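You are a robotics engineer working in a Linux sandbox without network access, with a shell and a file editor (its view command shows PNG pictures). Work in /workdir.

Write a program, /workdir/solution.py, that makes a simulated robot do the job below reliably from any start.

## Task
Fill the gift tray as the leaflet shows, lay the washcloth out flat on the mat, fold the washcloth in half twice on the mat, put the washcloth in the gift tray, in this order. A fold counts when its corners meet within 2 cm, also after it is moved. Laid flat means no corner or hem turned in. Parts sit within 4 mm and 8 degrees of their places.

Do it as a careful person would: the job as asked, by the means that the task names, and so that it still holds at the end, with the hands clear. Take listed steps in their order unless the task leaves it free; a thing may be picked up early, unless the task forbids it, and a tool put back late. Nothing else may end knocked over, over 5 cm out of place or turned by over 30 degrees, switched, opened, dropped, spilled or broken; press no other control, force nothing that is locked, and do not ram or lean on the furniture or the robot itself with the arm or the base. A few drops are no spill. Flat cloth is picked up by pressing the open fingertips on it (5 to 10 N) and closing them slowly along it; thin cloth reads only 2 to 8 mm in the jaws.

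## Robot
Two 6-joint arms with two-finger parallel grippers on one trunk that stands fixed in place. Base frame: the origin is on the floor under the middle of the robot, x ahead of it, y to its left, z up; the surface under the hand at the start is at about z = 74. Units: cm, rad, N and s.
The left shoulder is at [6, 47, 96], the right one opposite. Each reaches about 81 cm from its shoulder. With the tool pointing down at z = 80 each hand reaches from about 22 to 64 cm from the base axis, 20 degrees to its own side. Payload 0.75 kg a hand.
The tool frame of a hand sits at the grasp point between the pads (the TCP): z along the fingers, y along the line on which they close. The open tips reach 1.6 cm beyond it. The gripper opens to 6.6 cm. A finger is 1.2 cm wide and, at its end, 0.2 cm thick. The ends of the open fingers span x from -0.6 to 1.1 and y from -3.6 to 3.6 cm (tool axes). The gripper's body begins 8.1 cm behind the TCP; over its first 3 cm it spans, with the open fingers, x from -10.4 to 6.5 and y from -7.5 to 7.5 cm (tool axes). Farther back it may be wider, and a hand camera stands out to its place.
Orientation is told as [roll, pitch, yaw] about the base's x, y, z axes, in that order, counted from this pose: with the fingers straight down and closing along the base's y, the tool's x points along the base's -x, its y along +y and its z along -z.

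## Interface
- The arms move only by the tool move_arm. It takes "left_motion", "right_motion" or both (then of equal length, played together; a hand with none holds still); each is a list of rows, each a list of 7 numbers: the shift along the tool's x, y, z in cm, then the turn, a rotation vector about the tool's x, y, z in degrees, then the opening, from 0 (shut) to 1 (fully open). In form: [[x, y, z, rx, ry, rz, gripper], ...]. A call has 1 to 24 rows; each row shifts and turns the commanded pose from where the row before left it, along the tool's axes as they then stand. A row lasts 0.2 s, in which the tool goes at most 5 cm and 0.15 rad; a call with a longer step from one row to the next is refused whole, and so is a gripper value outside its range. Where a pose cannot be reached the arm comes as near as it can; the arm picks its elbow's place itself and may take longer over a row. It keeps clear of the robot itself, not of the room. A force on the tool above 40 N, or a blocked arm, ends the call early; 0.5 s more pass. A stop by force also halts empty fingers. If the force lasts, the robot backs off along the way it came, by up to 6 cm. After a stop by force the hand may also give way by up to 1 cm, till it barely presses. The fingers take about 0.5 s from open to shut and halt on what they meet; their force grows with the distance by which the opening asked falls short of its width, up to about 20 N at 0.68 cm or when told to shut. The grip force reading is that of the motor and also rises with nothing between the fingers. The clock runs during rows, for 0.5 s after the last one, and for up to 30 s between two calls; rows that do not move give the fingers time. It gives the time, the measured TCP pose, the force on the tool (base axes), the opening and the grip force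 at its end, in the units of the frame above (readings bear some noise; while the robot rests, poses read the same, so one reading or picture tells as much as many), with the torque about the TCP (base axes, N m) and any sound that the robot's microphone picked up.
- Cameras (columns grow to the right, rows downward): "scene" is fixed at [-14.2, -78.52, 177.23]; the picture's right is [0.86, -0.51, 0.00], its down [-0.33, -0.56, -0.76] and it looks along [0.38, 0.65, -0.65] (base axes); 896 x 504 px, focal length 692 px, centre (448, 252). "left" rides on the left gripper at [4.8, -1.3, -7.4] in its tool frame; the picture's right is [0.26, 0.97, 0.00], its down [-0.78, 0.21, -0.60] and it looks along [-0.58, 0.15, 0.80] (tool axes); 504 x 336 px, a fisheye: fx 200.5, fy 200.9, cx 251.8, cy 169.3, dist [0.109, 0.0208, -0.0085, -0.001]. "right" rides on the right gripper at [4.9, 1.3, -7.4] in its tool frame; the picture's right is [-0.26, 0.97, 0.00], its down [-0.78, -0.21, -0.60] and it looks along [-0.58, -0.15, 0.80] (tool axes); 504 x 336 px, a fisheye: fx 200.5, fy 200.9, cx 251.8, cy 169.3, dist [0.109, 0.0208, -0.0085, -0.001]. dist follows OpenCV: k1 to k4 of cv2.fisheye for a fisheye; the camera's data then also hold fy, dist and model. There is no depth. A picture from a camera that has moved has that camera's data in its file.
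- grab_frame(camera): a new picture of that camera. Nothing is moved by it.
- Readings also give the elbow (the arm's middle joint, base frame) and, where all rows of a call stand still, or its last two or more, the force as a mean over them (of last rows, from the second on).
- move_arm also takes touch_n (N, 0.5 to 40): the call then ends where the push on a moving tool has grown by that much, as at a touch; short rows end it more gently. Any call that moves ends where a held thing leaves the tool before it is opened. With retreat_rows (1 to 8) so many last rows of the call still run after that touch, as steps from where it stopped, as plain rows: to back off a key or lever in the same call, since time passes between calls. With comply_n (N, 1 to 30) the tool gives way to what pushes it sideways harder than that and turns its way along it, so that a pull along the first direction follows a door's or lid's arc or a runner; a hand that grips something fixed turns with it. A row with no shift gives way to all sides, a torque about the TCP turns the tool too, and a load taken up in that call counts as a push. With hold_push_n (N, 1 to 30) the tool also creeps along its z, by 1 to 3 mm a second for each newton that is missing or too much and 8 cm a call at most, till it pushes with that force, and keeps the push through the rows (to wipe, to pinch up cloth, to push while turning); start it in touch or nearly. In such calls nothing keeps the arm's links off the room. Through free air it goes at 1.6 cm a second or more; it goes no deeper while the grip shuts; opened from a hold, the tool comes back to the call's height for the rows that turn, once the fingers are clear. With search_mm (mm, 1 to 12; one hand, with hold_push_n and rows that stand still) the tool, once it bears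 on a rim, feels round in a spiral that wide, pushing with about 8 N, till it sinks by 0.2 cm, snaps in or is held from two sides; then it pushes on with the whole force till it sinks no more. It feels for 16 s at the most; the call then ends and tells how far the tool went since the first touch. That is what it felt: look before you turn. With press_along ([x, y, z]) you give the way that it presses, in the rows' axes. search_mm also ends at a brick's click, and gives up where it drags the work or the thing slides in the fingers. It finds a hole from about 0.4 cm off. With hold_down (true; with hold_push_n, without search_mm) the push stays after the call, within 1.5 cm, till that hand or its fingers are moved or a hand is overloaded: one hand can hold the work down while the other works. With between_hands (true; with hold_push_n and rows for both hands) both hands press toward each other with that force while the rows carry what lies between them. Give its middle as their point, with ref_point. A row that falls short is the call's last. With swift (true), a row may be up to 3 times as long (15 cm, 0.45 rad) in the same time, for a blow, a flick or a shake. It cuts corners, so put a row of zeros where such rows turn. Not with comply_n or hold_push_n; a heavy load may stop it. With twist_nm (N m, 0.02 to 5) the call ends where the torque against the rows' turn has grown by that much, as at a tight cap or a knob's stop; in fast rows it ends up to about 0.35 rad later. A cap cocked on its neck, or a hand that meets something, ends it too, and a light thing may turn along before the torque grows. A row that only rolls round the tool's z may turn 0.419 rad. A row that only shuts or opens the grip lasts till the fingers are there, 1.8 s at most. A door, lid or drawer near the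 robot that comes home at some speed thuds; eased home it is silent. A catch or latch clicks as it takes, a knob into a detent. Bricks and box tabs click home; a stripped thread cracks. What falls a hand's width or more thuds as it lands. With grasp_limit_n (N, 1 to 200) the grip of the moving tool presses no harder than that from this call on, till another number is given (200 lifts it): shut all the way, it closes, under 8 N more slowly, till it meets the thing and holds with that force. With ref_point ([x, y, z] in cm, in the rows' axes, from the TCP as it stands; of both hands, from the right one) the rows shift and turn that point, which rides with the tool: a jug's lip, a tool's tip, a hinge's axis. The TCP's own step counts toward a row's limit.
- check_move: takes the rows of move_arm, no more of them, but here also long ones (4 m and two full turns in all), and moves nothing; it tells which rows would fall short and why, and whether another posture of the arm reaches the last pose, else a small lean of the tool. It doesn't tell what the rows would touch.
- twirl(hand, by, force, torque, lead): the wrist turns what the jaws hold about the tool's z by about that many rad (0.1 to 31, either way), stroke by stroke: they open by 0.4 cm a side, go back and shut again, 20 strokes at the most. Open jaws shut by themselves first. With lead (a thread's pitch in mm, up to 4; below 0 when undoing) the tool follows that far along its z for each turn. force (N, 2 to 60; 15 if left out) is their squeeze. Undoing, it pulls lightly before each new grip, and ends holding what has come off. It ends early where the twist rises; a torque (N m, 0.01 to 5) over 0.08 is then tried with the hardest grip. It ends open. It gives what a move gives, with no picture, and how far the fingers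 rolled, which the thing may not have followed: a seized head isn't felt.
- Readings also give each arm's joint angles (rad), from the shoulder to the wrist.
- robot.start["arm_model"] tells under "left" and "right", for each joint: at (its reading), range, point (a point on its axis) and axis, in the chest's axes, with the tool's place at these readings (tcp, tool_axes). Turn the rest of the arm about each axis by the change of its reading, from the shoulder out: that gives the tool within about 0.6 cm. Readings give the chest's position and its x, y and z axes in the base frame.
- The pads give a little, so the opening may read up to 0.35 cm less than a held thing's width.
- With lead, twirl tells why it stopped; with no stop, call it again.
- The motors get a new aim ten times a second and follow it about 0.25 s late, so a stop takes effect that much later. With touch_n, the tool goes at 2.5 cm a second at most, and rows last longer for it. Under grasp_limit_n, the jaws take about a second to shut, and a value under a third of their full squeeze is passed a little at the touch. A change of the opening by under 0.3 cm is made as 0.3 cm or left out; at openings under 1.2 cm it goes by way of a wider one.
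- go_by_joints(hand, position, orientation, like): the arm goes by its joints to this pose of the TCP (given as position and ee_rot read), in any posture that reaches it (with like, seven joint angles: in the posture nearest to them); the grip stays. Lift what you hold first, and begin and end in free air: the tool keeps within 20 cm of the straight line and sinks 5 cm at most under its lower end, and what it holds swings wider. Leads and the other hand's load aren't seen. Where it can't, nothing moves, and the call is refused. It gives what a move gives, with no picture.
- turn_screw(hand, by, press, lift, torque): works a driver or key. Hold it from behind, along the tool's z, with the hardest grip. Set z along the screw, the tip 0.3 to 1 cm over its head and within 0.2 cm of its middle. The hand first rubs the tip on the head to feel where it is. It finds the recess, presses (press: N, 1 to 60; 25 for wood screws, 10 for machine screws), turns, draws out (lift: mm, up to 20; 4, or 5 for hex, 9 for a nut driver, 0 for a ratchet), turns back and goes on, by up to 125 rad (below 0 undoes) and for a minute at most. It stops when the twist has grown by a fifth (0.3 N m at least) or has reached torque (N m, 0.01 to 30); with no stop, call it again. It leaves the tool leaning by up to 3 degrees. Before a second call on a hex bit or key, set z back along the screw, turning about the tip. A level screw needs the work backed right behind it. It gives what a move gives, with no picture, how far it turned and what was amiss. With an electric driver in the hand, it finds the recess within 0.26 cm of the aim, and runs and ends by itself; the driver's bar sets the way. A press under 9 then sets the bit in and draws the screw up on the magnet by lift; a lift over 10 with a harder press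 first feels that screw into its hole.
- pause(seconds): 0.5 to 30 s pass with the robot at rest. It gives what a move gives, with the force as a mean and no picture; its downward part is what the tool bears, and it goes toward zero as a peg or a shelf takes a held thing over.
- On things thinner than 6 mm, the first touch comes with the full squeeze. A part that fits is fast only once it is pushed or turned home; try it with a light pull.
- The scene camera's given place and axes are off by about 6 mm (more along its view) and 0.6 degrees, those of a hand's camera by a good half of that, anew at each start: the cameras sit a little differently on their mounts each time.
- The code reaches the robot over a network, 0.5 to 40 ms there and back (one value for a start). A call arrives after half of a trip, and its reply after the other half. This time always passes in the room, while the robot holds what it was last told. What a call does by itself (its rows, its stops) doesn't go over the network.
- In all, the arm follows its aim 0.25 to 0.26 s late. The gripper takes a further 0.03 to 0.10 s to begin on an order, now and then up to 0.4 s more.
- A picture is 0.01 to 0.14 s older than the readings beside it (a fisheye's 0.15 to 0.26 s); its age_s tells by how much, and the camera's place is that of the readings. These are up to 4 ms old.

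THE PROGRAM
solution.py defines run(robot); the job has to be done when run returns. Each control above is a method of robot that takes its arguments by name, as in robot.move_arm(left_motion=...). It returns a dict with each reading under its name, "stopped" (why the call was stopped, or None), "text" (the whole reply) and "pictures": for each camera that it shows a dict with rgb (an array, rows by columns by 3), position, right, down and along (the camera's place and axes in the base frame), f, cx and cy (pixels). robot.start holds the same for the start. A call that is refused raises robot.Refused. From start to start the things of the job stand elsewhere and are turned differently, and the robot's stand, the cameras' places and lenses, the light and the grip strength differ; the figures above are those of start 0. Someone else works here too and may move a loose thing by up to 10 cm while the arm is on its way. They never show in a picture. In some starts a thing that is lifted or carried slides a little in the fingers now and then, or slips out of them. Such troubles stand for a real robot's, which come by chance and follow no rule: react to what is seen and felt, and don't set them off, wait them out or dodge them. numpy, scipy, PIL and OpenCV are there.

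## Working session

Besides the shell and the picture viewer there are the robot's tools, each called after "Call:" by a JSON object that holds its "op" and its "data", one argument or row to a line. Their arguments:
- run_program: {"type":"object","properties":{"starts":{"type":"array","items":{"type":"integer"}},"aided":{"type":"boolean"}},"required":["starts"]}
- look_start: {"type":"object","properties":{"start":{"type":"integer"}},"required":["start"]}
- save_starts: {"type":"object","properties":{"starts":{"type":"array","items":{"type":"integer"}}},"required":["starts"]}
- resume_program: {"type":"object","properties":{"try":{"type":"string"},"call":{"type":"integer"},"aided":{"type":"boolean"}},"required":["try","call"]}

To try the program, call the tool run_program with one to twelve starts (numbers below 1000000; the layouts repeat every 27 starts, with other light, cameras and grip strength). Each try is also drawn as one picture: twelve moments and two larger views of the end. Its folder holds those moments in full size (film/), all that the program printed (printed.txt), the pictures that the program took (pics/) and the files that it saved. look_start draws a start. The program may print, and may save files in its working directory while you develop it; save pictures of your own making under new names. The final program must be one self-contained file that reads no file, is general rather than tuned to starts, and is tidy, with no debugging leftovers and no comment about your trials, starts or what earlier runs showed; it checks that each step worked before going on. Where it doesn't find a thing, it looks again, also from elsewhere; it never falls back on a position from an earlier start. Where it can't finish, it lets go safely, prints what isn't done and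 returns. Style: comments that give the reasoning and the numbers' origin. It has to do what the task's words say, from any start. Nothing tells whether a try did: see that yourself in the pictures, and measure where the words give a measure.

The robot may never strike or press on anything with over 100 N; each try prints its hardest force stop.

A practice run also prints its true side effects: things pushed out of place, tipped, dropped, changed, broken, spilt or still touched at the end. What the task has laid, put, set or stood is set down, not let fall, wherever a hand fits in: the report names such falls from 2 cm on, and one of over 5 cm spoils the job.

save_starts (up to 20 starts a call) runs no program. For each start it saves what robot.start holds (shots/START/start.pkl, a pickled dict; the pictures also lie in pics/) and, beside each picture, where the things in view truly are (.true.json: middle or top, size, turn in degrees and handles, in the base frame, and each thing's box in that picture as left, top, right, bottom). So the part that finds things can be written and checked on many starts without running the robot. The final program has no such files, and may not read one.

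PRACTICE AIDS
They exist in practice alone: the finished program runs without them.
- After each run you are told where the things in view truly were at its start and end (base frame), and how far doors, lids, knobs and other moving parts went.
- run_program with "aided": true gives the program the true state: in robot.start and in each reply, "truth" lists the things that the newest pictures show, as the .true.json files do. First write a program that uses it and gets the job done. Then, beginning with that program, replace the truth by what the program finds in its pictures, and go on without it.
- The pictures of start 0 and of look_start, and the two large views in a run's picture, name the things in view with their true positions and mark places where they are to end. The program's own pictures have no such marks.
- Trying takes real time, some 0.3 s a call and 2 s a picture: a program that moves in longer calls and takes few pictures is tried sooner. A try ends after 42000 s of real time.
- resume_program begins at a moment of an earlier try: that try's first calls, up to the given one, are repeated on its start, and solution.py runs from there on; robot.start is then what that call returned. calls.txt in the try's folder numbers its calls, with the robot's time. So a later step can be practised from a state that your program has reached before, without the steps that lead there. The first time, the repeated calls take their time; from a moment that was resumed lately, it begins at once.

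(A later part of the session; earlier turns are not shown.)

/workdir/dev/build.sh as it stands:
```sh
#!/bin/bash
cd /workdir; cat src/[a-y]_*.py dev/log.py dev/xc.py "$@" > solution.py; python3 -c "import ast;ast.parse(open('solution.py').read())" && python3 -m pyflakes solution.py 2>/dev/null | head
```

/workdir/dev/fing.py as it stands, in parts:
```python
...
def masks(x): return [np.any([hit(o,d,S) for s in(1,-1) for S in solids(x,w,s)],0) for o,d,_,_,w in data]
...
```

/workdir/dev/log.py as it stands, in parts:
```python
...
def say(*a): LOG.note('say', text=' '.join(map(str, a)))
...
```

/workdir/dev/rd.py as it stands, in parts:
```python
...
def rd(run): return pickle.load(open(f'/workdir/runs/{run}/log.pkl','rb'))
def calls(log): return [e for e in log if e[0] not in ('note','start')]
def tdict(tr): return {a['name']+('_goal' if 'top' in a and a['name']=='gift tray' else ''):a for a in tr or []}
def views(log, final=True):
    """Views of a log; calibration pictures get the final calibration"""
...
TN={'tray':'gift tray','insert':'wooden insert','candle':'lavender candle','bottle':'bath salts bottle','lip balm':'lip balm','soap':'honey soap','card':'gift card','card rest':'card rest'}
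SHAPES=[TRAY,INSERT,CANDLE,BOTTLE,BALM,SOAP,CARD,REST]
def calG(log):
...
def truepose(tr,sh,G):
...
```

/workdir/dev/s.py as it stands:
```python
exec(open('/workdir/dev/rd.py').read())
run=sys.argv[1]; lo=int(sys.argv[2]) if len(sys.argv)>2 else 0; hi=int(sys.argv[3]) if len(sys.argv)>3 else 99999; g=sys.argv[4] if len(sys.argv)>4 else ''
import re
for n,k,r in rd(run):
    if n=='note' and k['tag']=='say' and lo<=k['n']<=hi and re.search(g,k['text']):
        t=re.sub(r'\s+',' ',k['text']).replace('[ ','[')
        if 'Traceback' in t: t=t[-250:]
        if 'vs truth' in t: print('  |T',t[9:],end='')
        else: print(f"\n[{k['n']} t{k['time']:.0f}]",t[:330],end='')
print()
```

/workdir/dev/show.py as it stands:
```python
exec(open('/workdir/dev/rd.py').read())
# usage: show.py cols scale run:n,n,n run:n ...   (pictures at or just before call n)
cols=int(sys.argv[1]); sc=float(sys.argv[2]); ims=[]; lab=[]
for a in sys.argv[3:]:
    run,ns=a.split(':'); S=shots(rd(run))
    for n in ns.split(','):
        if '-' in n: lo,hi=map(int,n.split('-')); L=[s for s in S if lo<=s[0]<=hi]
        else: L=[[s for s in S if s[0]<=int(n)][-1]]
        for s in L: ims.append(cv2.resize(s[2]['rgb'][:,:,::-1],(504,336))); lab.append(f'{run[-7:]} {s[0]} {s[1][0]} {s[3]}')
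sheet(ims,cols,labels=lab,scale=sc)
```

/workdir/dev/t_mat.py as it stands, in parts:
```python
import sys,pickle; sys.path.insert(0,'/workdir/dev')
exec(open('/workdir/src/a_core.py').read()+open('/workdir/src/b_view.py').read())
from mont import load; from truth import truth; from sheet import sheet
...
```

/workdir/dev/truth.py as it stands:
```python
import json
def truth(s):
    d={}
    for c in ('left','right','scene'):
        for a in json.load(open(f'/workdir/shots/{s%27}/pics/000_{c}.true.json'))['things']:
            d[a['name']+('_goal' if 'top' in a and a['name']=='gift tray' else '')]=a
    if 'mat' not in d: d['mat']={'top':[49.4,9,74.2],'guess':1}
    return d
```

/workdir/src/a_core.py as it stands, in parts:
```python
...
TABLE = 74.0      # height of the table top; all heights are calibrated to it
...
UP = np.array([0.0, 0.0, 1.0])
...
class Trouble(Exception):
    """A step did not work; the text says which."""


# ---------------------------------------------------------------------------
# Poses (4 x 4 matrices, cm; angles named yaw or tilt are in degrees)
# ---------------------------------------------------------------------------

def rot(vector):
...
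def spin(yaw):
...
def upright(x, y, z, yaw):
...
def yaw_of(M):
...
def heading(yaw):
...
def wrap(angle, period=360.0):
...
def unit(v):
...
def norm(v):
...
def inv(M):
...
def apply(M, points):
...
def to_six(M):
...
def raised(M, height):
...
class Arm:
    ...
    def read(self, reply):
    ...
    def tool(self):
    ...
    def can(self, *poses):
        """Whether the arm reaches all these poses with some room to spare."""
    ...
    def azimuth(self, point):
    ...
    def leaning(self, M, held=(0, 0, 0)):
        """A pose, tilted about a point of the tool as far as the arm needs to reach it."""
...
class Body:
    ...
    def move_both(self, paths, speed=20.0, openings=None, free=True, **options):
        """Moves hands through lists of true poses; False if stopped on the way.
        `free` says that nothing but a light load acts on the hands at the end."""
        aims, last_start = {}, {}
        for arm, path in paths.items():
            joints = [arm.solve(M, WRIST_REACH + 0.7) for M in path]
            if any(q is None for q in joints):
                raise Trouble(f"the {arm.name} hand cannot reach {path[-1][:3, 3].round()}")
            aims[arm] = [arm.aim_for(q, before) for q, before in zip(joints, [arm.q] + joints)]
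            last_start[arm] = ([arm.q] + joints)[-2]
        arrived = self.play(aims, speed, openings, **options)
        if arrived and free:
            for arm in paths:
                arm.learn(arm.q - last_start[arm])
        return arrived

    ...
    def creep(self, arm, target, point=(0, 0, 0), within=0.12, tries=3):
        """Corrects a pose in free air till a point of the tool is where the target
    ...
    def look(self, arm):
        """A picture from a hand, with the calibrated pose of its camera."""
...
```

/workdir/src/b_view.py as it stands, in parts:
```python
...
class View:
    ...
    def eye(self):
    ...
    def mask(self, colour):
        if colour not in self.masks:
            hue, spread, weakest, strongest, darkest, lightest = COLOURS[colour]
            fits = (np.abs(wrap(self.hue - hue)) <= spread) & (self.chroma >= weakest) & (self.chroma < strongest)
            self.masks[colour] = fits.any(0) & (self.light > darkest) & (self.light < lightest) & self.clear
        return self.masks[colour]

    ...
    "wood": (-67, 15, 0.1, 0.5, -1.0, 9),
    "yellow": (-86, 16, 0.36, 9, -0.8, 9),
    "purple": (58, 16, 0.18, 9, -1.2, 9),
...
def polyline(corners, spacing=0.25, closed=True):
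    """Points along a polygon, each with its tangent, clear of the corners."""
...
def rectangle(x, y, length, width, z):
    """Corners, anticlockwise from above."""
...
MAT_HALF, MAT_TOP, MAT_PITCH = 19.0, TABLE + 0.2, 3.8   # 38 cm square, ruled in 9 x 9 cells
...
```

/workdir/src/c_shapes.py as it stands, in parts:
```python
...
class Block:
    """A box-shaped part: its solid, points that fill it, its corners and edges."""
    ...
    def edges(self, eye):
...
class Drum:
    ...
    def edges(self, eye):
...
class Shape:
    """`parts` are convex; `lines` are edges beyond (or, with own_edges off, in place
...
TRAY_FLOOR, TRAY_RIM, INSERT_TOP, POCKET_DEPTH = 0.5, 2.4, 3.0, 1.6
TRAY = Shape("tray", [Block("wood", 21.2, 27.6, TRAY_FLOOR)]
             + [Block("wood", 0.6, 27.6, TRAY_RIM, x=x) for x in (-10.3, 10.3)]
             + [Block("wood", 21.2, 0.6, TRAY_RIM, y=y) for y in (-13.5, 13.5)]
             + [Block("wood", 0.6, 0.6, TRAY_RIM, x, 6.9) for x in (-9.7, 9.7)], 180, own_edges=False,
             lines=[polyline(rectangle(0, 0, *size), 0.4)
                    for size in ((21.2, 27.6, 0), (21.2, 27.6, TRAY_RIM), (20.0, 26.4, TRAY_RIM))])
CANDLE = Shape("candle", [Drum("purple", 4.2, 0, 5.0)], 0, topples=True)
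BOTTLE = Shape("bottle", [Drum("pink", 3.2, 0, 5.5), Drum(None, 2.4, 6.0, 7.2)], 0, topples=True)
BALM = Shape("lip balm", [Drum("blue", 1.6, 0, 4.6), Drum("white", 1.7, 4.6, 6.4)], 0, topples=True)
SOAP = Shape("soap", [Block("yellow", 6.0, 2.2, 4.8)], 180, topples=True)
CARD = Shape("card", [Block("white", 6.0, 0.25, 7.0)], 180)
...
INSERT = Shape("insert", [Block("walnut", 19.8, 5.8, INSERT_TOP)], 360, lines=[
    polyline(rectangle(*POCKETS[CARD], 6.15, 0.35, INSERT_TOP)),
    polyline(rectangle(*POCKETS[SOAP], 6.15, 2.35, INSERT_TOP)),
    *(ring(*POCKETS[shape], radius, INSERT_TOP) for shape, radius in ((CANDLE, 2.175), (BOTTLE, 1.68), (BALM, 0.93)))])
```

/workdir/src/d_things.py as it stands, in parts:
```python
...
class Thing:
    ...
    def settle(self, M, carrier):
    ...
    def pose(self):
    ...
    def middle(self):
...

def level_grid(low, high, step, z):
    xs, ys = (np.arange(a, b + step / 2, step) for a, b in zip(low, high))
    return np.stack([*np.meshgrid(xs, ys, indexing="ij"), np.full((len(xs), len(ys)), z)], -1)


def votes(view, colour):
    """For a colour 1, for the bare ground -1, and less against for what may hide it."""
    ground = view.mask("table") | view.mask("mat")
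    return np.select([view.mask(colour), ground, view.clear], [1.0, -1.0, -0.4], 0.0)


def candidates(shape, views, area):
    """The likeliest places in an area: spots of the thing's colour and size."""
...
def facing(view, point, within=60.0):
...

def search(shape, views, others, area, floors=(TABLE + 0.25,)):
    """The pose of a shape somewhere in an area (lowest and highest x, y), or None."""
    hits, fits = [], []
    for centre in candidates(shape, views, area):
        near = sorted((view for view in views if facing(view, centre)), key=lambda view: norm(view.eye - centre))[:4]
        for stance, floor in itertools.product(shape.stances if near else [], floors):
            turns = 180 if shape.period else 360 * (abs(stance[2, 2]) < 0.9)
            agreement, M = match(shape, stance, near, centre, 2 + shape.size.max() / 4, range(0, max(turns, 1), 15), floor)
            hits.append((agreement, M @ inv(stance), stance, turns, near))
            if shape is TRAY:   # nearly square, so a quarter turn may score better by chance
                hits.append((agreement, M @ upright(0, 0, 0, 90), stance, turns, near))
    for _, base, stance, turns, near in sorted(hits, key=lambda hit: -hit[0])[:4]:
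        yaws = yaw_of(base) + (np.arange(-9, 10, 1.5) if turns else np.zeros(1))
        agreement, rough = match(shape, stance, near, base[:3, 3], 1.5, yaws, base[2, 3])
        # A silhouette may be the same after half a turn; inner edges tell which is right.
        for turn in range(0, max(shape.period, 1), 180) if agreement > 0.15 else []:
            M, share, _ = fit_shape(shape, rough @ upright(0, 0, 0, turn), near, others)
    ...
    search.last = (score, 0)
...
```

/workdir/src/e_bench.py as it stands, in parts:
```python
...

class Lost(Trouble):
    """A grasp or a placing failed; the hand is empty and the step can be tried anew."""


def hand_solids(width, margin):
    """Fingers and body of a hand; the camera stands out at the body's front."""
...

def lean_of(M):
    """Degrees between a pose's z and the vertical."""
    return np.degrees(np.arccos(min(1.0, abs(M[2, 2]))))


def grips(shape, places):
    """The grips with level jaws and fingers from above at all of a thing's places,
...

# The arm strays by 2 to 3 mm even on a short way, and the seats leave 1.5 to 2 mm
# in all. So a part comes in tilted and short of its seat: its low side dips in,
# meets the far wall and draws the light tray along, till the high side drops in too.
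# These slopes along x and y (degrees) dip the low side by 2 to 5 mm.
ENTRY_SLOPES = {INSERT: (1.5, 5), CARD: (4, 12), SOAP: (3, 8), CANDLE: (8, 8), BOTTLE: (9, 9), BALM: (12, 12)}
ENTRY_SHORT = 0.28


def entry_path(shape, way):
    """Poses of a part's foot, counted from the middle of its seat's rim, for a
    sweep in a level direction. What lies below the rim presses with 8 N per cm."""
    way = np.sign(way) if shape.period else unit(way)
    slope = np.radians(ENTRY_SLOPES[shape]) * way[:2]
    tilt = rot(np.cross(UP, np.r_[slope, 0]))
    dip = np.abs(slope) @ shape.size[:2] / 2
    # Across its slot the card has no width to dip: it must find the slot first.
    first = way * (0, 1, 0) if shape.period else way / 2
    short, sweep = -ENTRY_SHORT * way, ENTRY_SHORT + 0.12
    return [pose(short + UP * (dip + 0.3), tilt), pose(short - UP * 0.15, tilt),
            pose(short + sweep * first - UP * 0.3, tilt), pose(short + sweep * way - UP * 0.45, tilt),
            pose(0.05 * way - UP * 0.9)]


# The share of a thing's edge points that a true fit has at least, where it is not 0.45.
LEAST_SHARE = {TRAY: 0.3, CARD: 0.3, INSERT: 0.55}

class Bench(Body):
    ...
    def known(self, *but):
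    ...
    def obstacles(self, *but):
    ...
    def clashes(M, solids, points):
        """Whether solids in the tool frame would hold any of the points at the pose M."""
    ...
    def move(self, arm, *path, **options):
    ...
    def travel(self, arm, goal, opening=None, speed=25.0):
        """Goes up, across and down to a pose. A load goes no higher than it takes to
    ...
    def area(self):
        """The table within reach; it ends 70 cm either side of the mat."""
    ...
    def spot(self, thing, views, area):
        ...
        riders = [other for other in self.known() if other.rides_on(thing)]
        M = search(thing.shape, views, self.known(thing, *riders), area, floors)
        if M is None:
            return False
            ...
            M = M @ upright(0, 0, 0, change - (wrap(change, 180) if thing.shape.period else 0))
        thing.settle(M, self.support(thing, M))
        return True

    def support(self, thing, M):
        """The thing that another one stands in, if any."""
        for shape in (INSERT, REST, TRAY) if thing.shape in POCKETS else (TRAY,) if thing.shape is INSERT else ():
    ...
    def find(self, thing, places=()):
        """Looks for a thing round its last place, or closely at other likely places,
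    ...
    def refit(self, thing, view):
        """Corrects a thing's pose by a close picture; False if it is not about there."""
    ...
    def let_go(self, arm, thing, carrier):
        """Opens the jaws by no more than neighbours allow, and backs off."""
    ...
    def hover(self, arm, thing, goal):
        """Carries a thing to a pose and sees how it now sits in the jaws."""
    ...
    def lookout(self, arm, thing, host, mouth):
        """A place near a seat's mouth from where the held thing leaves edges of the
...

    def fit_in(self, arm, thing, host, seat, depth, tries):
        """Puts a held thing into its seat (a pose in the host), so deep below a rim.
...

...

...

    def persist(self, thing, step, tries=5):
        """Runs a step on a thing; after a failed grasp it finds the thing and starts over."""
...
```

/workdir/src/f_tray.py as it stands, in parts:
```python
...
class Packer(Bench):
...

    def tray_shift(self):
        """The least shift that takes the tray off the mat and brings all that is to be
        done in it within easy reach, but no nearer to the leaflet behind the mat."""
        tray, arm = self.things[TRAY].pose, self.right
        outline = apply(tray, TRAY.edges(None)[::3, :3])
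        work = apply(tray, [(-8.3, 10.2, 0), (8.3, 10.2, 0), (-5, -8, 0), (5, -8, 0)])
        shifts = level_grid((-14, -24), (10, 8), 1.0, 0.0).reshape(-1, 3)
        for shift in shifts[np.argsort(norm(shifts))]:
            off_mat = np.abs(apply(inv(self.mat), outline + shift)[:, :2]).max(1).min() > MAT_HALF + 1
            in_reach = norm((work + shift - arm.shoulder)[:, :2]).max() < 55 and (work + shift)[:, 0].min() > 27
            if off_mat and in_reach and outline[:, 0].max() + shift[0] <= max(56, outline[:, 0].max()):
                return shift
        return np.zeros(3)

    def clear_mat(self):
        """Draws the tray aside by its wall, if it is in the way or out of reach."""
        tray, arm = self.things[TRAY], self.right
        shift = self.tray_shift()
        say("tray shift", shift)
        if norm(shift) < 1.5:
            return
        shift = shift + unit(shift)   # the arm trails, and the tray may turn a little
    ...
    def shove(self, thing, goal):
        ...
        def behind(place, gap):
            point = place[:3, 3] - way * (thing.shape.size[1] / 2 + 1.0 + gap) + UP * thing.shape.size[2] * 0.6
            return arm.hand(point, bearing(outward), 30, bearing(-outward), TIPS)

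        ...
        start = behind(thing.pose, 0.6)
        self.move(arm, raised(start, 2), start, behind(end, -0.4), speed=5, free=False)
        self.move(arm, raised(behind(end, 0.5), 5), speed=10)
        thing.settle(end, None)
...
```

```bash
cd /workdir && cat > dev/tt.py <<'E'
exec(open('/workdir/dev/rd.py').read())
# true pose of a part in its host per call: tt.py RUN part host lo hi
run,part,host,lo,hi=sys.argv[1:6]; C=calls(rd(run)); tr={}
nm={s.name.split()[-1]:TN[s.name] for s in SHAPES}
for i,(n,k,r) in enumerate(C):
    tr={**tr,**tdict(r.get('truth'))}
    if int(lo)<=i+1<=int(hi) and n=='move_arm':
        a,b=tr[nm[part]],tr[nm[host]]; e=apply(inv(upright(*b['centre'],b['yaw'])),a['centre'])
        print(i+1,e.round(2),'yaw',round(wrap(a['yaw']-b['yaw']),1),'tilt',a.get('tilt'),'| host',b['centre'],b['yaw'],b.get('tilt'),'F',r['right_contact_force'],'w',r['right_gripper_width'],'z',r['right_position'][2])
E
python3 dev/tt.py 012_start93 insert tray 105 111; python3 dev/tt.py 012_start98 insert tray 111 116; python3 dev/tt.py 012_start132 insert tray 102 108;  python3 dev/tt.py 012_start98 card insert 195 204; python3 -c "
exec(open('/workdir/dev/rd.py').read())
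print([a for a in calls(rd('012_start98'))[200][2]['truth'] if a['name']=='gift card'])"
```

```text
105 [-0.24 10.1   3.2 ] yaw 0.0 tilt 6 | host [46.7, -48.7, 75.2] -123.0 0 F [1.8, -0.1, -1.4] w 5.73 z 80.64
106 [-0.29 10.18  2.7 ] yaw 0.0 tilt 6 | host [46.7, -48.7, 75.2] -123.0 0 F [-2.9, 1.1, 5.8] w 5.73 z 80.14
107 [-0.26 10.32  2.2 ] yaw 0.0 tilt 7 | host [46.8, -48.8, 75.2] -123.0 0 F [0.8, 1.1, -1.6] w 5.73 z 79.57
108 [-0.21 10.24  1.8 ] yaw 0.0 tilt 6 | host [46.8, -48.8, 75.2] -123.0 0 F [2.0, 0.1, 4.3] w 5.73 z 79.16
109 [-0.13 10.29  1.7 ] yaw 0.0 tilt 6 | host [46.8, -48.8, 75.2] -123.0 0 F [-6.7, 1.2, 18.4] w 5.73 z 79.07
110 [-0.02 10.12  2.8 ] yaw 0.0 tilt 5 | host [46.8, -48.8, 75.2] -123.0 0 F [-0.2, -1.1, -3.3] w 5.73 z 80.14
111 [4.16 6.86 4.6 ] yaw 3.0 tilt 6 | host [46.0, -49.0, 75.2] -126.0 0 F [3.0, -0.2, -1.6] w 5.73 z 81.94
111 [ 0.36 10.02  3.2 ] yaw 0.0 tilt 5 | host [45.1, -39.7, 75.2] -49.0 0 F [0.0, -0.7, -1.7] w 5.73 z 80.3
112 [ 0.36 10.02  2.7 ] yaw 0.0 tilt 5 | host [45.1, -39.7, 75.2] -49.0 0 F [-1.1, -0.9, 5.9] w 5.73 z 79.79
113 [ 0.2  10.29  2.  ] yaw 0.0 tilt 7 | host [45.1, -39.7, 75.2] -49.0 0 F [3.1, 0.0, -0.8] w 5.73 z 79.07
114 [ 0.14 10.22  1.8 ] yaw 0.0 tilt 6 | host [45.1, -39.7, 75.2] -49.0 0 F [2.0, 1.0, 1.7] w 5.75 z 78.84
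115 [ 0.14 10.22  1.7 ] yaw 0.0 tilt 6 | host [45.1, -39.7, 75.2] -49.0 0 F [-6.8, -2.2, 19.6] w 5.75 z 78.76
116 [ 0.21 10.15  3.3 ] yaw 0.0 tilt 6 | host [45.0, -39.8, 75.2] -49.0 0 F [0.0, 0.5, -2.4] w 5.75 z 80.34
102 [ 0.34 10.01  3.4 ] yaw 0.0 tilt 5 | host [50.4, -34.3, 75.2] 28.0 0 F [1.1, 0.8, -0.2] w 5.74 z 80.62
103 [ 0.39 10.1   2.7 ] yaw 0.0 tilt 5 | host [50.4, -34.3, 75.2] 28.0 0 F [-2.0, 0.2, 5.8] w 5.74 z 79.95
104 [ 0.39 10.1   2.7 ] yaw 0.0 tilt 6 | host [50.4, -34.3, 75.2] 28.0 0 F [3.3, 0.0, 5.5] w 5.74 z 79.92
105 [ 0.35 10.24  1.9 ] yaw 0.0 tilt 5 | host [50.4, -34.3, 75.2] 28.0 0 F [-4.7, -2.3, 3.0] w 5.74 z 79.04
106 [ 0.48 10.28  1.8 ] yaw 0.0 tilt 6 | host [50.4, -34.3, 75.2] 28.0 0 F [-9.9, -5.7, 22.5] w 5.74 z 78.9
107 [ 0.48 10.28  3.4 ] yaw 0.0 tilt 5 | host [50.4, -34.3, 75.2] 28.0 0 F [-0.3, 0.4, -3.1] w 5.74 z 80.55
108 [0.02 5.99 4.6 ] yaw 0.0 tilt 5 | host [50.4, -34.3, 75.2] 28.0 0 F [2.9, 1.2, -3.3] w 5.74 z 81.75
195 [-1.28  2.04  5.4 ] yaw -1.0 tilt 12 | host [52.8, -33.0, 76.0] -49.0 0 F [-3.1, -0.8, 0.1] w 0.19 z 83.18
196 [-1.29  2.18  5.1 ] yaw -1.0 tilt 12 | host [52.8, -33.0, 76.0] -49.0 0 F [-1.9, -0.5, 8.6] w 0.19 z 82.86
197 [-1.24  2.54  4.7 ] yaw -1.0 tilt 14 | host [52.9, -33.0, 76.0] -49.0 0 F [-4.6, -0.9, 7.2] w 0.2 z 82.5
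198 [-1.11  1.62  4.7 ] yaw -1.0 tilt 7 | host [53.0, -33.0, 76.0] -49.0 0 F [2.5, 0.9, 2.5] w 0.19 z 82.39
199 [-0.61  1.59  4.1 ] yaw 0.0 tilt 16 | host [53.0, -33.0, 76.0] -49.0 0 F [-1.4, -1.7, 12.4] w 0.19 z 81.69
200 [-0.61  1.59  4.1 ] yaw -1.0 tilt 16 | host [53.0, -33.0, 76.0] -49.0 0 F [0.0, 0.5, 0.5] w 1.58 z 81.66
201 [-0.61  1.59  4.1 ] yaw -1.0 tilt 16 | host [53.0, -33.0, 76.0] -49.0 0 F [0.1, 0.7, -1.2] w 1.58 z 87.02
204 [-0.61  1.59  4.1 ] yaw -1.0 tilt 16 | host [53.0, -33.0, 76.0] -49.0 0 F [0.2, -0.1, 1.3] w 6.58 z 83.43
[{'name': 'gift card', 'centre': [53.8, -31.5, 80.1], 'size': [6.0, 0.3, 7.0], 'yaw': -50.0, 'tilt': 16, 'foot_top_z': [75.9, 84.3]}]
```

```bash
cd /workdir && python3 dev/mv.py 012_start81 60 115 0.3; python3 dev/s.py 012_start81 60 115 'refit|STOP' | cut -c1-140; python3 dev/s.py 012_start93 222 290 'refit|take|width|LOST' | cut -c1-140;  python3 dev/mv.py 012_start93 222 290 0.5; python3 dev/show.py 3 0.8 012_start81:69 012_start93:225,234,237,244,262
```

```text
61 card [31.6 41.3 79.8]@60>[29.8  0.6 79.8] y-108 t0; rest [31.4 41.3 76.8]@60>[29.9  0.6 76.8] y-108 t0
64 card [29.9  0.6 79.8]@63>[29.9  0.5 78.5] y-108 t0; rest [29.9  0.5 76.8]@63>[29.9  0.4 75.5] y-108 t0
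71 insert [23.2 39.9 75.5]@70>[23.6 39.9 75.5] y-87 t0
88 insert [23.6 39.9 75.5]@87>[24.1 39.9 75.5] y-88 t0
104 insert [24.1 39.9 75.5]@103>[30.9 40.  75.5] y-88 t0

[63 t80] refit card rest held [-0.06 0.03 0.09 -0.54 0.46 -0.09] 0.87 76
[69 t91] refit insert [-0.08 0.01 0.01 0.24 -0. -0.25] 0.93 259
[70 t94] STOP stopped in row 11 (left hand): the force on the tool passed its limit at 46 N (the readings are from after the stop); the comm
[86 t119] refit insert [-0.01 -0.04 0.07 0.18 -0.17 0.02] 0.92 257
[87 t122] STOP stopped in row 11 (left hand): the force on the tool passed its limit at 41 N (the readings are from after the stop); the com
[103 t146] refit insert [0.01 -0.03 0.04 0.41 -0.14 -0.04] 0.92 263
[114 t174] refit insert [-0.03 0.01 0.01 -0.15 -0.31 -0.15] 0.94 349

[222 t348] refit insert [-0. 0.08 -0.02 -0.02 0.05 0.17] 0.9 205
[222 t348] refit insert [0. 0. -0. -0.02 0.05 -0. ] 0.89 205
[225 t354] refit soap [0.21 -0.26 -0.01 -0.03 0.01 -4.41] 0.27 30
[225 t354] LOST the soap is no longer where it was
[237 t371] LOST the soap cannot be brought within reach
[252 t396] refit soap [0.13 0.18 0.01 0.2 -0.19 1.06] 0.8 68
[254 t398] take soap [-0.1 -0.08 0.02] [0.1 0.5 0.9]
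[255 t400] width 5.89 33.3
[259 t406] refit soap held [0.01 -0.28 0.27 -5.42 -0.53 -0.01] 0.84 85
[259 t406] refit insert [-0.52 1.18 -0.09 -0.43 0.13 -0.49] 0.44 112
[268 t418] refit soap held [0.01 -0.1 0.03 -2.17 -0.28 0.08] 0.83 82
[268 t418] refit insert [-0.02 0.14 -0.02 -0.02 0.05 0.44] 0.32 27
[281 t441] refit insert [-0.01 0.17 -0.14 0.01 -0.09 0.34] 0.32 37
[287 t449] refit insert [-0.08 0. -0.16 -0.06 -0.04 0.12] 0.33 75
[287 t449] LOST the soap is not in its seat
256 soap [ 44.  -41.9  76.9]@255>[ 44.  -41.9  78.3] y-119 t0
257 soap [ 44.  -41.9  78.3]@256>[ 58.3 -55.9  85.2] y-124 t2
266 soap [ 58.4 -55.7  85.1]@265>[ 57.1 -54.9  85.2] y-124 t1; card [ 57.6 -54.8  79.3]@265>[ 57.1 -54.5  79.3] y-123 t6
269 soap [ 57.  -54.8  85.2]@268>[ 45.9 -47.6  79.2] y-124 t3; card [ 57.1 -54.5  79.3]@268>[ 57.5 -54.8  79.4] y-123 t4
270 soap [ 45.9 -47.6  79.2]@269>[ 46.4 -47.9  79.3] y-125 t4
274 soap [ 47.  -47.9  79.4]@273>[ 46.1 -47.9  78.4] y-124 t4
276 soap [ 46.  -48.3  78.3]@275>[ 46.  -48.   77.3] y-124 t5
277 soap [ 46.  -48.   77.3]@276>[ 45.3 -48.   77.1] y-124 t7
```

View /workdir/dev/v.png

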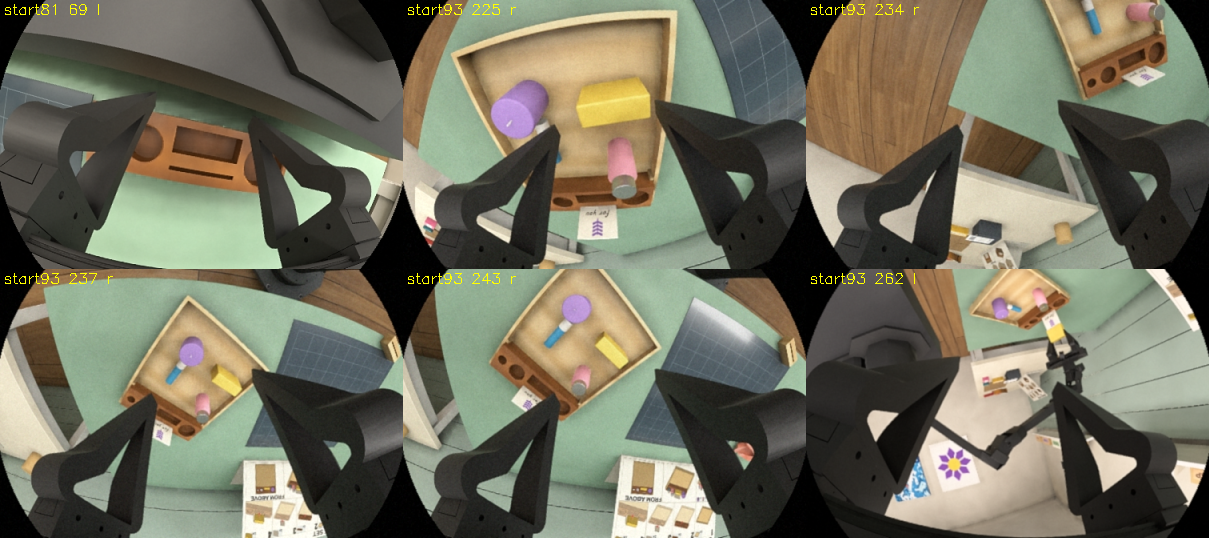

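```bash
cd /workdir && python3 dev/mv.py 012_start93 100 225 0.8 | grep -E 'soap|balm|candle|bottle|tray' | cut -c1-260;  python3 dev/jt.py 012_start81 left 70 71; python3 - <<'E'
exec(open('/workdir/dev/rd.py').read())
C=calls(rd('012_start81'))
for n in (69,70,87,104):
    nm,k,r=C[n-1]; print(n,nm,r.get('left_position'),r.get('left_ee_rot'),r.get('left_contact_force'),len(k.get('left_motion',[])))
log=rd('012_start93'); V={v.n:v for v in views(log)}; G=calG(log)
for a,b in ((228,231),(240,243)):
    vs=[V[n] for n in V if a<=n<=b]; T=truepose(vs[-1].truth,TRAY,G); c=T[:2,3]
    M=search(TRAY,vs,[],(c-16,c+16)); print([v.n for v in vs],M[:3,3],yaw_of(M),search.last,'true',T[:3,3],yaw_of(T))
E
```

```text
111 tray [ 46.8 -48.8  75.2]@110>[ 46.  -49.   75.2] y-126 t0; insert [ 55.3 -54.3  78. ]@110>[ 49.1 -56.4  79.8] y-123 t6; candle [ 38.1 -48.4  77. ]@110>[ 37.3 -48.2  77. ] y-126 t0; balm [ 44.8 -52.8  77.7]@110>[ 43.8 -52.9  77.7] y-126 t0
126 candle [ 37.3 -48.2  77. ]@125>[ 38.5 -48.7  77. ] y-128 t0; bottle [ 49.1 -45.6  78.1]@125>[ 51.7 -46.1  78.1] y-128 t0; balm [ 43.8 -52.9  77.7]@125>[ 43.8 -51.7  75.3] y-123 t90; soap [ 42.3 -41.3  76.9]@125>[ 43.9 -41.5  76.9] y-120 t0
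170 insert [ 55.5 -54.6  78.3]@169>[ 49.1 -56.5  79.9] y-123 t6; bottle [ 51.8 -45.9  78.1]@169>[ 50.8 -45.7  78.1] y-138 t0
70 move_ 20 da [   -2   150     7    32  -154   -36] dq [   -9   154    13    21  -147   -39] lag [    0     0     0     0     0     0] dp [  -41    25  -399] Fz  5.1 
71 move_  7 da [  -83   -21  -295   -89   286    27] dq [  -76   -18  -286   -90   282    26] lag [    7     3    10    -1    -4    -1] dp [  810    76   452] Fz -0.8 
69 grab_frame None None None 0
70 move_arm [20.02, 39.57, 78.02] [-0.028, 0.571, 0.03] [1.2, -0.1, 5.1] 20
87 move_arm [20.4, 39.86, 77.97] [-0.022, 0.577, 0.019] [1.2, -1.4, 2.5] 19
104 move_arm [27.62, 39.93, 77.85] [-0.03, 0.583, -0.002] [-7.6, 0.0, 17.3] 19
[228, 231] [ 41.1  -50.51  73.95] 145.26716991523014 (np.float64(0.8557647745393241), 0) true [ 46.37 -50.26  74.  ] -124.27506017166182
[240, 243] [ 40.67 -46.31  73.9 ] 55.316532897309855 (np.float64(1.0261858717363896), 0) true [ 46.37 -50.26  74.  ] -124.27506017166182
```

```bash
cd /workdir && python3 - <<'E'
def sub(a,b):
    global s
    assert s.count(a)==1,(s.count(a),a)
    s=s.replace(a,b)
p='src/a_core.py'; s=open(p).read()
sub('''    """A step did not work; the text says which."""
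''','''    """A step did not work; the text says which."""


class Lost(Trouble):
    """A move, a grasp or a placing failed in a way that is worth another try."""
''')
sub('raise Trouble(f"the {arm.name} hand cannot reach','raise Lost(f"the {arm.name} hand cannot reach')
open(p,'w').write(s)

p='src/e_bench.py'; s=open(p).read()
sub('''class Lost(Trouble):
    """A grasp or a placing failed; the hand is empty and the step can be tried anew."""


''','')
a=s.index("# The arm strays by 2 to 3 mm even"); b=s.index("# The share of a thing's edge points")
s=s[:a]+'''# The arm strays by 2 to 3 mm even on a short way, and the seats leave 1.5 to 2 mm
# in all. So a part comes in tilted and short of its seat: its low side dips in,
# meets the far wall and draws the light tray along, till the high side drops in too.
# These slopes along x and y (degrees) dip the low side by 2 to 5 mm.
ENTRY_SLOPES = {INSERT: (1.5, 5), CARD: (4, 12), SOAP: (3, 8), CANDLE: (8, 8), BOTTLE: (9, 9), BALM: (12, 12)}
ENTRY_SHORT, ENTRY_PAST = 0.28, 0.25


class Entry:
    """A sweep of a part over its seat in a level direction, in the axes of the seat's rim."""

    def __init__(self, shape, way):
        self.way = np.sign(way) if shape.period else unit(way)
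        slope = np.radians(ENTRY_SLOPES[shape]) * self.way[:2]
        self.tilt = rot(np.cross(UP, np.r_[slope, 0]))
        self.dip = np.abs(slope) @ shape.size[:2] / 2
        self.start = -ENTRY_SHORT * self.way
        # A block goes across first: so the card finds its slot before it runs along it.
        self.legs = [self.way * (0, 1, 0), self.way * (1, 0, 0)] if shape.period else [self.way]

    def at(self, place, z):
        return pose(place * (1, 1, 0) + UP * z, self.tilt)


'''+s[b:]
a=s.index("    def fit_in(self"); b=s.index("    def persist(")
s=s[:a]+'''    def entries(self, arm, thing, host, mouth):
        """The sweeps that the arm can make without touching the parts nearby. It
        strays most along its reach, so those that go that way come first."""
        inward = host.pose[:3, :3].T @ heading(arm.azimuth(mouth[:3, 3]) + 180) * (1, 1, 0)
        solids, points, found = hand_solids(arm.width, 0.15), self.obstacles(thing), []
        for turn in (0, 180, 90, 270):
            way = spin(turn) @ inward
            if thing.shape is INSERT:
                way[1] = 1.0   # toward the end wall, not the small stops
            entry = Entry(thing.shape, way)
            tools = [mouth @ M @ inv(thing.offset) for M in (entry.at(entry.start, 1.0), entry.at(0.4 * entry.way, -0.5))]
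            if arm.can(*tools) and not any(self.clashes(M, solids, points) for M in tools):
                found.append(entry)
        return found

    def sweep(self, arm, thing, mouth, entry, depth):
        """Works a held part into its seat; True if it went all the way down."""
        def go(M, speed):
            self.move(arm, mouth @ M @ inv(thing.offset), speed=speed, free=False)
            say("sweep", M[:3, 3], to_six(inv(mouth) @ thing.pose) * [1, 1, 1, 57, 57, 57], arm.force)
            return (inv(mouth) @ thing.pose)[:3, 3]

        above = mouth @ entry.at(entry.start, entry.dip + 0.3) @ inv(thing.offset)
        self.travel(arm, raised(above, 0.7), speed=12)
        self.move(arm, above, speed=4)
        self.creep(arm, above, thing.offset[:3, 3], 0.15, 2)
        say("way", entry.way)
        aim = entry.start
        foot = go(entry.at(aim, -0.15), 2)
        # A card lands on its low corner, the others at about the height of their middle.
        rim, z = max(0.0, foot[2]) - entry.dip * (thing.shape is CARD), foot[2]
        # The arm gives by 1 cm to 8 N. So the part bears on the rim only lightly, and
        # the aim runs ahead of it till friction is overcome.
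        for leg in entry.legs:
            for lead in (0.1, 0.45, 0.8, 1.15):
                z = max(-0.45, min(z, foot[2] - 0.12))
                aim = aim + leg * (ENTRY_PAST + lead - aim @ leg)
                foot = go(entry.at(aim, z), 1.2)
                if foot @ leg > ENTRY_PAST - 0.1:
                    break
            aim = aim + leg * ((foot - aim) @ leg + 0.1)
        foot = go(entry.at(aim, min(z, -0.4)), 2)
        foot = go(pose(aim * (1, 1, 0) - 0.15 * entry.way - UP * 0.9), 2)
        if foot[2] < rim - 0.45:
            foot = go(pose(foot * (1, 1, 0) - UP * (depth + 0.4)), 3)
        # A part that hangs by one end swivels in the jaws and stops at half the depth.
        return foot[2] < max(rim + 0.35, 0.2) - depth

    def fit_in(self, arm, thing, host, seat, depth, tries):
        """Puts a held thing into its seat (a pose in the host), so deep below a rim.
        False if it would not go in; it is then still held."""
        def mouth():
            return host.pose @ raised(seat, depth)

        for attempt in range(tries):
            view = self.hover(arm, thing, self.lookout(arm, thing, host, mouth()))
            if not self.refit(host, view):
                self.find(self.things[TRAY])
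                self.refit(host, self.hover(arm, thing, self.lookout(arm, thing, host, mouth())))
            entries = self.entries(arm, thing, host, mouth())
            if not entries:
                break
            if self.sweep(arm, thing, mouth(), entries[attempt % len(entries)], depth):
                self.let_go(arm, thing, host)
                thing.settle(host.pose @ seat, host)
                return True
            # It may have swivelled, so it comes out with room to spare and is looked at.
            height = mouth()[2, 3] + 1.0 + thing.shape.size[0] / 10 - thing.pose[2, 3]
            self.move(arm, arm.leaning(raised(arm.tool, height)), speed=6)
            self.refit(thing, self.look(arm))
        return False

'''+s[b:]
sub('''        M = search(thing.shape, views, self.known(thing, *riders), area, floors)
''','''        M = search(thing.shape, views, self.known(thing, *riders), area, floors, None if thing.offset is None else thing.pose)
''')
sub('''        thing.settle(M, self.support(thing, M))
        return True
''','''        thing.settle(M, self.support(thing, M))
        if thing.shape is TRAY and insert.seated:
            any(self.refit(insert, view) for view in views)
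        return True
''')
open(p,'w').write(s)

p='src/d_things.py'; s=open(p).read()
sub('''    return np.select([view.mask(colour), ground''','''    return np.select([view.mask(colour), ground''')
sub('''def search(shape, views, others, area, floors=(TABLE + 0.25,)):
    """The pose of a shape somewhere in an area (lowest and highest x, y), or None."""
    hits, fits = [], []
    for centre in candidates(shape, views, area):
        near = sorted((view for view in views if facing(view, centre)), key=lambda view: norm(view.eye - centre))[:4]
''','''def nearest_views(views, point):
    return sorted((view for view in views if facing(view, point)), key=lambda view: norm(view.eye - point))[:4]


def search(shape, views, others, area, floors=(TABLE + 0.25,), last=None):
    """The pose of a shape somewhere in an area (lowest and highest x, y), or None.
    Its last known pose, if it stood upright, is always among those tried."""
    hits, fits = [], []
    if last is not None and lean_of(last) < 10 and nearest_views(views, last[:3, 3]):
        level = upright(*last[:2, 3], min(floors, key=lambda floor: abs(floor - last[2, 3])), yaw_of(last))
        hits.append((1.0, level, np.eye(4), shape.period, nearest_views(views, last[:3, 3])))
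    for centre in candidates(shape, views, area):
        near = nearest_views(views, centre)
''')
sub("[:4]:\n        yaws = yaw_of(base)","[:5]:\n        yaws = yaw_of(base)")
sub('''def level_grid(''','''def lean_of(M):
    """Degrees between a pose's z and the vertical."""
    return np.degrees(np.arccos(min(1.0, abs(M[2, 2]))))


def level_grid(''')
open(p,'w').write(s)
p='src/e_bench.py'; s=open(p).read()
sub('''def lean_of(M):
    """Degrees between a pose's z and the vertical."""
    return np.degrees(np.arccos(min(1.0, abs(M[2, 2]))))


''','')
open(p,'w').write(s)

p='src/b_view.py'; s=open(p).read()
sub('''            self.masks[colour] = fits.any(0) & (self.light > darkest) & (self.light < lightest) & self.clear
''','''            self.masks[colour] = fits.any(0) & (self.light > darkest) & (self.light < lightest) & self.clear
''')
sub('''    "yellow": (''','''    "any wood": (-57, 25, 0.1, 9, -1.9, 9),   # the tray with the insert in it
    "yellow": (''')
open(p,'w').write(s)
p='src/c_shapes.py'; s=open(p).read()
a=s.index("TRAY = Shape("); b=s.index("CANDLE = Shape(")
s=s[:a]+'''TRAY = Shape("tray", [Block("any wood", 21.2, 27.6, TRAY_FLOOR)]
             + [Block("any wood", 0.6, 27.6, TRAY_RIM, x=x) for x in (-10.3, 10.3)]
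             + [Block("any wood", 21.2, 0.6, TRAY_RIM, y=y) for y in (-13.5, 13.5)]
             + [Block("any wood", 0.6, 0.6, TRAY_RIM, x, 6.9) for x in (-9.7, 9.7)], 180, own_edges=False,
             lines=[polyline(rectangle(0, 0, *size), 0.4)
                    for size in ((21.2, 27.6, 0), (21.2, 27.6, TRAY_RIM), (20.0, 26.4, TRAY_RIM))])
'''+s[b:]
open(p,'w').write(s)

p='src/f_tray.py'; s=open(p).read()
sub('''            in_reach = norm((work + shift - arm.shoulder)[:, :2]).max() < 55 and (work + shift)[:, 0].min() > 27
''','''            reach = norm((work + shift - arm.shoulder)[:, :2])
            in_reach = 28 < reach.min() and reach.max() < 55 and (work + shift)[:, 0].min() > 27
''')
sub('''            point = place[:3, 3] - way * (thing.shape.size[1] / 2 + 1.0 + gap) + UP * thing.shape.size[2] * 0.6
''','''            point = place[:3, 3] - way * (thing.shape.size[1] / 2 + 1.0 + gap) + UP * (thing.shape.size[2] - 0.9)
''')
sub('''        self.move(arm, raised(start, 2), start, behind(end, -0.4), speed=5, free=False)
''','''        self.move(arm, raised(start, 1.5), speed=8)
        # Close to the plate the fingers may land on the block's edge, where they grip as well.
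        self.move(arm, start, speed=1.2, free=False, touch_n=9)
        self.move(arm, raised(behind(end, -0.4), arm.tool[2, 3] - start[2, 3]), speed=5, free=False)
''')
open(p,'w').write(s)
E
python3 - <<'E'
exec(open('/workdir/dev/rd.py').read())
log=rd('012_start93'); V={v.n:v for v in views(log)}; G=calG(log)
for a,b in ((228,231),(240,243)):
    vs=[V[n] for n in V if a<=n<=b]; T=truepose(vs[-1].truth,TRAY,G); c=T[:2,3]
    for last in (None,T@upright(.5,-.5,0,2)):
        M=search(TRAY,vs,[],(c-16,c+16),last=last); print([v.n for v in vs],M[:3,3],yaw_of(M),search.last,'true',T[:3,3],yaw_of(T))
E
python3 dev/t_find.py | cut -c1-60
```

```text
[228, 231] [ 46.36 -50.29  73.95] 55.223329341111935 (np.float64(1.287260222023931), 0) true [ 46.37 -50.26  74.  ] -124.27506017166182
[228, 231] [ 46.36 -50.29  73.95] 55.223329341111935 (np.float64(1.287260222023931), 0) true [ 46.37 -50.26  74.  ] -124.27506017166182
[240, 243] [ 46.4  -50.27  73.93] 55.202809844856915 (np.float64(1.3393207603611852), 0) true [ 46.37 -50.26  74.  ] -124.27506017166182
[240, 243] [ 46.4  -50.27  73.93] 55.202809844856915 (np.float64(1.3393207603611852), 0) true [ 46.37 -50.26  74.  ] -124.27506017166182
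_start1 tray 0.1,-0.0 0d 1.58 | inse 0.0,-0.1 -0d 1.57 | can
start12 tray 0.1,-0.1 -0d 1.59 | inse 0.0,-0.1 0d 1.51 | can
_start2 tray 0.1,-0.1 0d 1.52 | inse 0.0,-0.0 0d 1.51 | cand
_start7 tray 0.1,-0.2 -0d 1.55 | inse 0.0,-0.1 0d 1.39 | can
start54 tray 0.1,-0.1 -0d 1.65 | inse 0.0,-0.0 0d 1.50 | can
start57 tray 0.1,-0.2 1d 1.04 | inse 0.1,0.0 -0d 1.51 | cand
start60 tray 0.1,-0.0 0d 1.64 | inse 0.1,-0.1 -0d 1.61 | can
start66 tray 0.1,-0.1 -0d 1.56 | inse 0.0,-0.1 0d 1.53 | can
start72 tray 0.1,-0.1 -1d 1.50 | inse 0.1,0.0 0d 1.53 | cand
start73 tray 0.1,-0.0 -0d 1.63 | inse 0.0,-0.1 0d 1.49 | can
start74 tray 0.1,0.0 0d 1.34 | inse 0.0,0.0 -0d 1.53 | cand 
start78 tray 0.1,-0.1 0d 1.42 | inse 0.1,-0.0 0d 1.51 | candTraceback (most recent call last):
  File "/workdir/dev/t_find.py", line 4, in <module>
    log=rd(run); G=calG(log); V=views(log); n0=[k['n'] for n,k,r in log if n=='note' and k['tag']=='cal'][0]
  File "<string>", line 7, in rd
FileNotFoundError: [Errno 2] No such file or directory: '/workdir/runs/012_start127/log.pkl'
```

```bash
cd /workdir
dev/build.sh dev/e7.py && python3 dev/t_mock7.py 0 18 6 24 | cut -c1-300
```

```text
0 shift [ 0. -5.] r:tray l:card r >30,0,-108 push 23.1>31.6 l:insert/0.6 >42,0,-87 r:insert/0.6 (-5,10h) r:card (-0,-4) r:soap (0,10) r:candle (-5,-4) r:bottle (0,4) r:lip ba (0,4) l:card r >32,41,-108 t 183 cpu 11 []
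18 shift [0. 0.] push 24.6>29.0 l:insert >30,0,-81 r:insert/0.6 (5,-4) l:card r >30,0,-62 r:card (0,-4) r:soap (-0,-4) r:candle (-5,-4) r:bottle/1.6 (0,-4) r:lip ba/2.5 (-5,4) >34,-42,134 r:lip ba/2.5 (-5,4) >34,-42,134 r:lip ba/2.5 (-5,4) >34,-42,134 r:lip ba/2.5 (-5,4) >34,-42,134 r:lip ba/2.5 (-5
6 shift [0. 0.] l:insert >30,0,-64 r:insert (-0,-4) l:card/11.0 l:card r >30,0,-70 r:card (-0,4) r:soap (-0,-4) r:candle (0,4) r:bottle (5,4) r:lip ba (5,4) l:card r >27,30,-100 push 27.3>21.9 t 183 cpu 5 []
24 shift [-2. -1.] r:tray l:insert/3.7 >30,0,-85 r:insert (0,-4) l:card r >30,0,-83 r:card (0,4) r:soap (0,-4) r:candle (0,4) r:bottle (5,4) r:lip ba (-0,10) l:card r >40,39,-83 t 180 cpu 10 []
```

```bash
cd /workdir && python3 - <<'E'
p='src/f_tray.py'; s=open(p).read()
a=s.index("    def tray_shift("); b=s.index("    def clear_mat(")
s=s[:a]+'''    def tray_shift(self):
        """The least shift that takes the tray off the mat and brings all that is to be
        done in it within easy reach, but no nearer to the leaflet behind the mat."""
        tray, arm = self.things[TRAY].pose, self.right
        outline = apply(tray, TRAY.edges(None)[::3, :3])
        work = apply(tray, [(-8.3, 10.2, 0), (8.3, 10.2, 0), (-5, -8, 0), (5, -8, 0)])

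        def depth_behind_mat(points):
            return points[np.abs(points[:, 1] - self.mat[1, 3]) < 36, 0].max(initial=0)

        def cost(shift):
            reach = norm((work + shift - arm.shoulder)[:, :2])
            faults = [MAT_HALF + 1 - np.abs(apply(inv(self.mat), outline + shift)[:, :2]).max(1).min(),
                      28 - reach.min(), reach.max() - 55, 27 - (work + shift)[:, 0].min(),
                      depth_behind_mat(outline + shift) - max(56, depth_behind_mat(outline)),
                      self.area()[0][1] - (outline + shift)[:, 1].min()]
            return norm(shift) + 10 * np.maximum(faults, 0).sum()

        return min(level_grid((-14, -24), (12, 8), 1.0, 0.0).reshape(-1, 3), key=cost)

'''+s[b:]
open(p,'w').write(s)
E
dev/build.sh dev/e7.py && (python3 dev/t_mock7.py 0 1 2 3 4 5 6 7 8 9 10 11 12 > /tmp/m1.txt 2>&1 & python3 dev/t_mock7.py 13 14 15 16 17 18 19 20 21 22 23 24 25 26 > /tmp/m2.txt 2>&1; wait; cat /tmp/m1.txt /tmp/m2.txt | python3 -c "
import sys,re
for l in sys.stdin: print(l.split(']')[0], re.findall(r'[a-z]+/[\d.]+|EXC.*|\[\'.*',l))
")
```

```text
0 shift [ 0. -5. ['insert/0.6', 'insert/0.6']
1 shift [2. 0. []
2 shift [0. 0. ['card/0.4']
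3 shift [  0. -10. ['insert/2.1']
4 shift [-8. -2. []
5 shift [ 0. -9. []
6 shift [ 5. -4. ['card/11.0']
7 shift [  0. -12. []
8 shift [  0. -13. []
9 shift [  0. -15. []
10 shift [ 0. -6. []
11 shift [ 10. -13. []
12 shift [-8. -7. []
13 shift [-5.  0. ['insert/1.1']
14 shift [ 0. -8. ['r/0.6']
15 shift [  0. -10. []
16 missing ['card rest' ["['card rest']"]
17 shift [ 0. -8. ['insert/0.6', 'insert/0.7']
18 shift [10. -3. []
19 shift [  3. -11. ['card/4.2']
20 shift [0. 0. ['insert/0.6', 'insert/0.6']
21 shift [0. 0. []
22 shift [ 0. -1. []
23 shift [ 0. -4. ['r/2.1']
24 shift [-2. -1. ['insert/3.7']
25 shift [  5. -18. []
26 shift [ 3. -6. []
```

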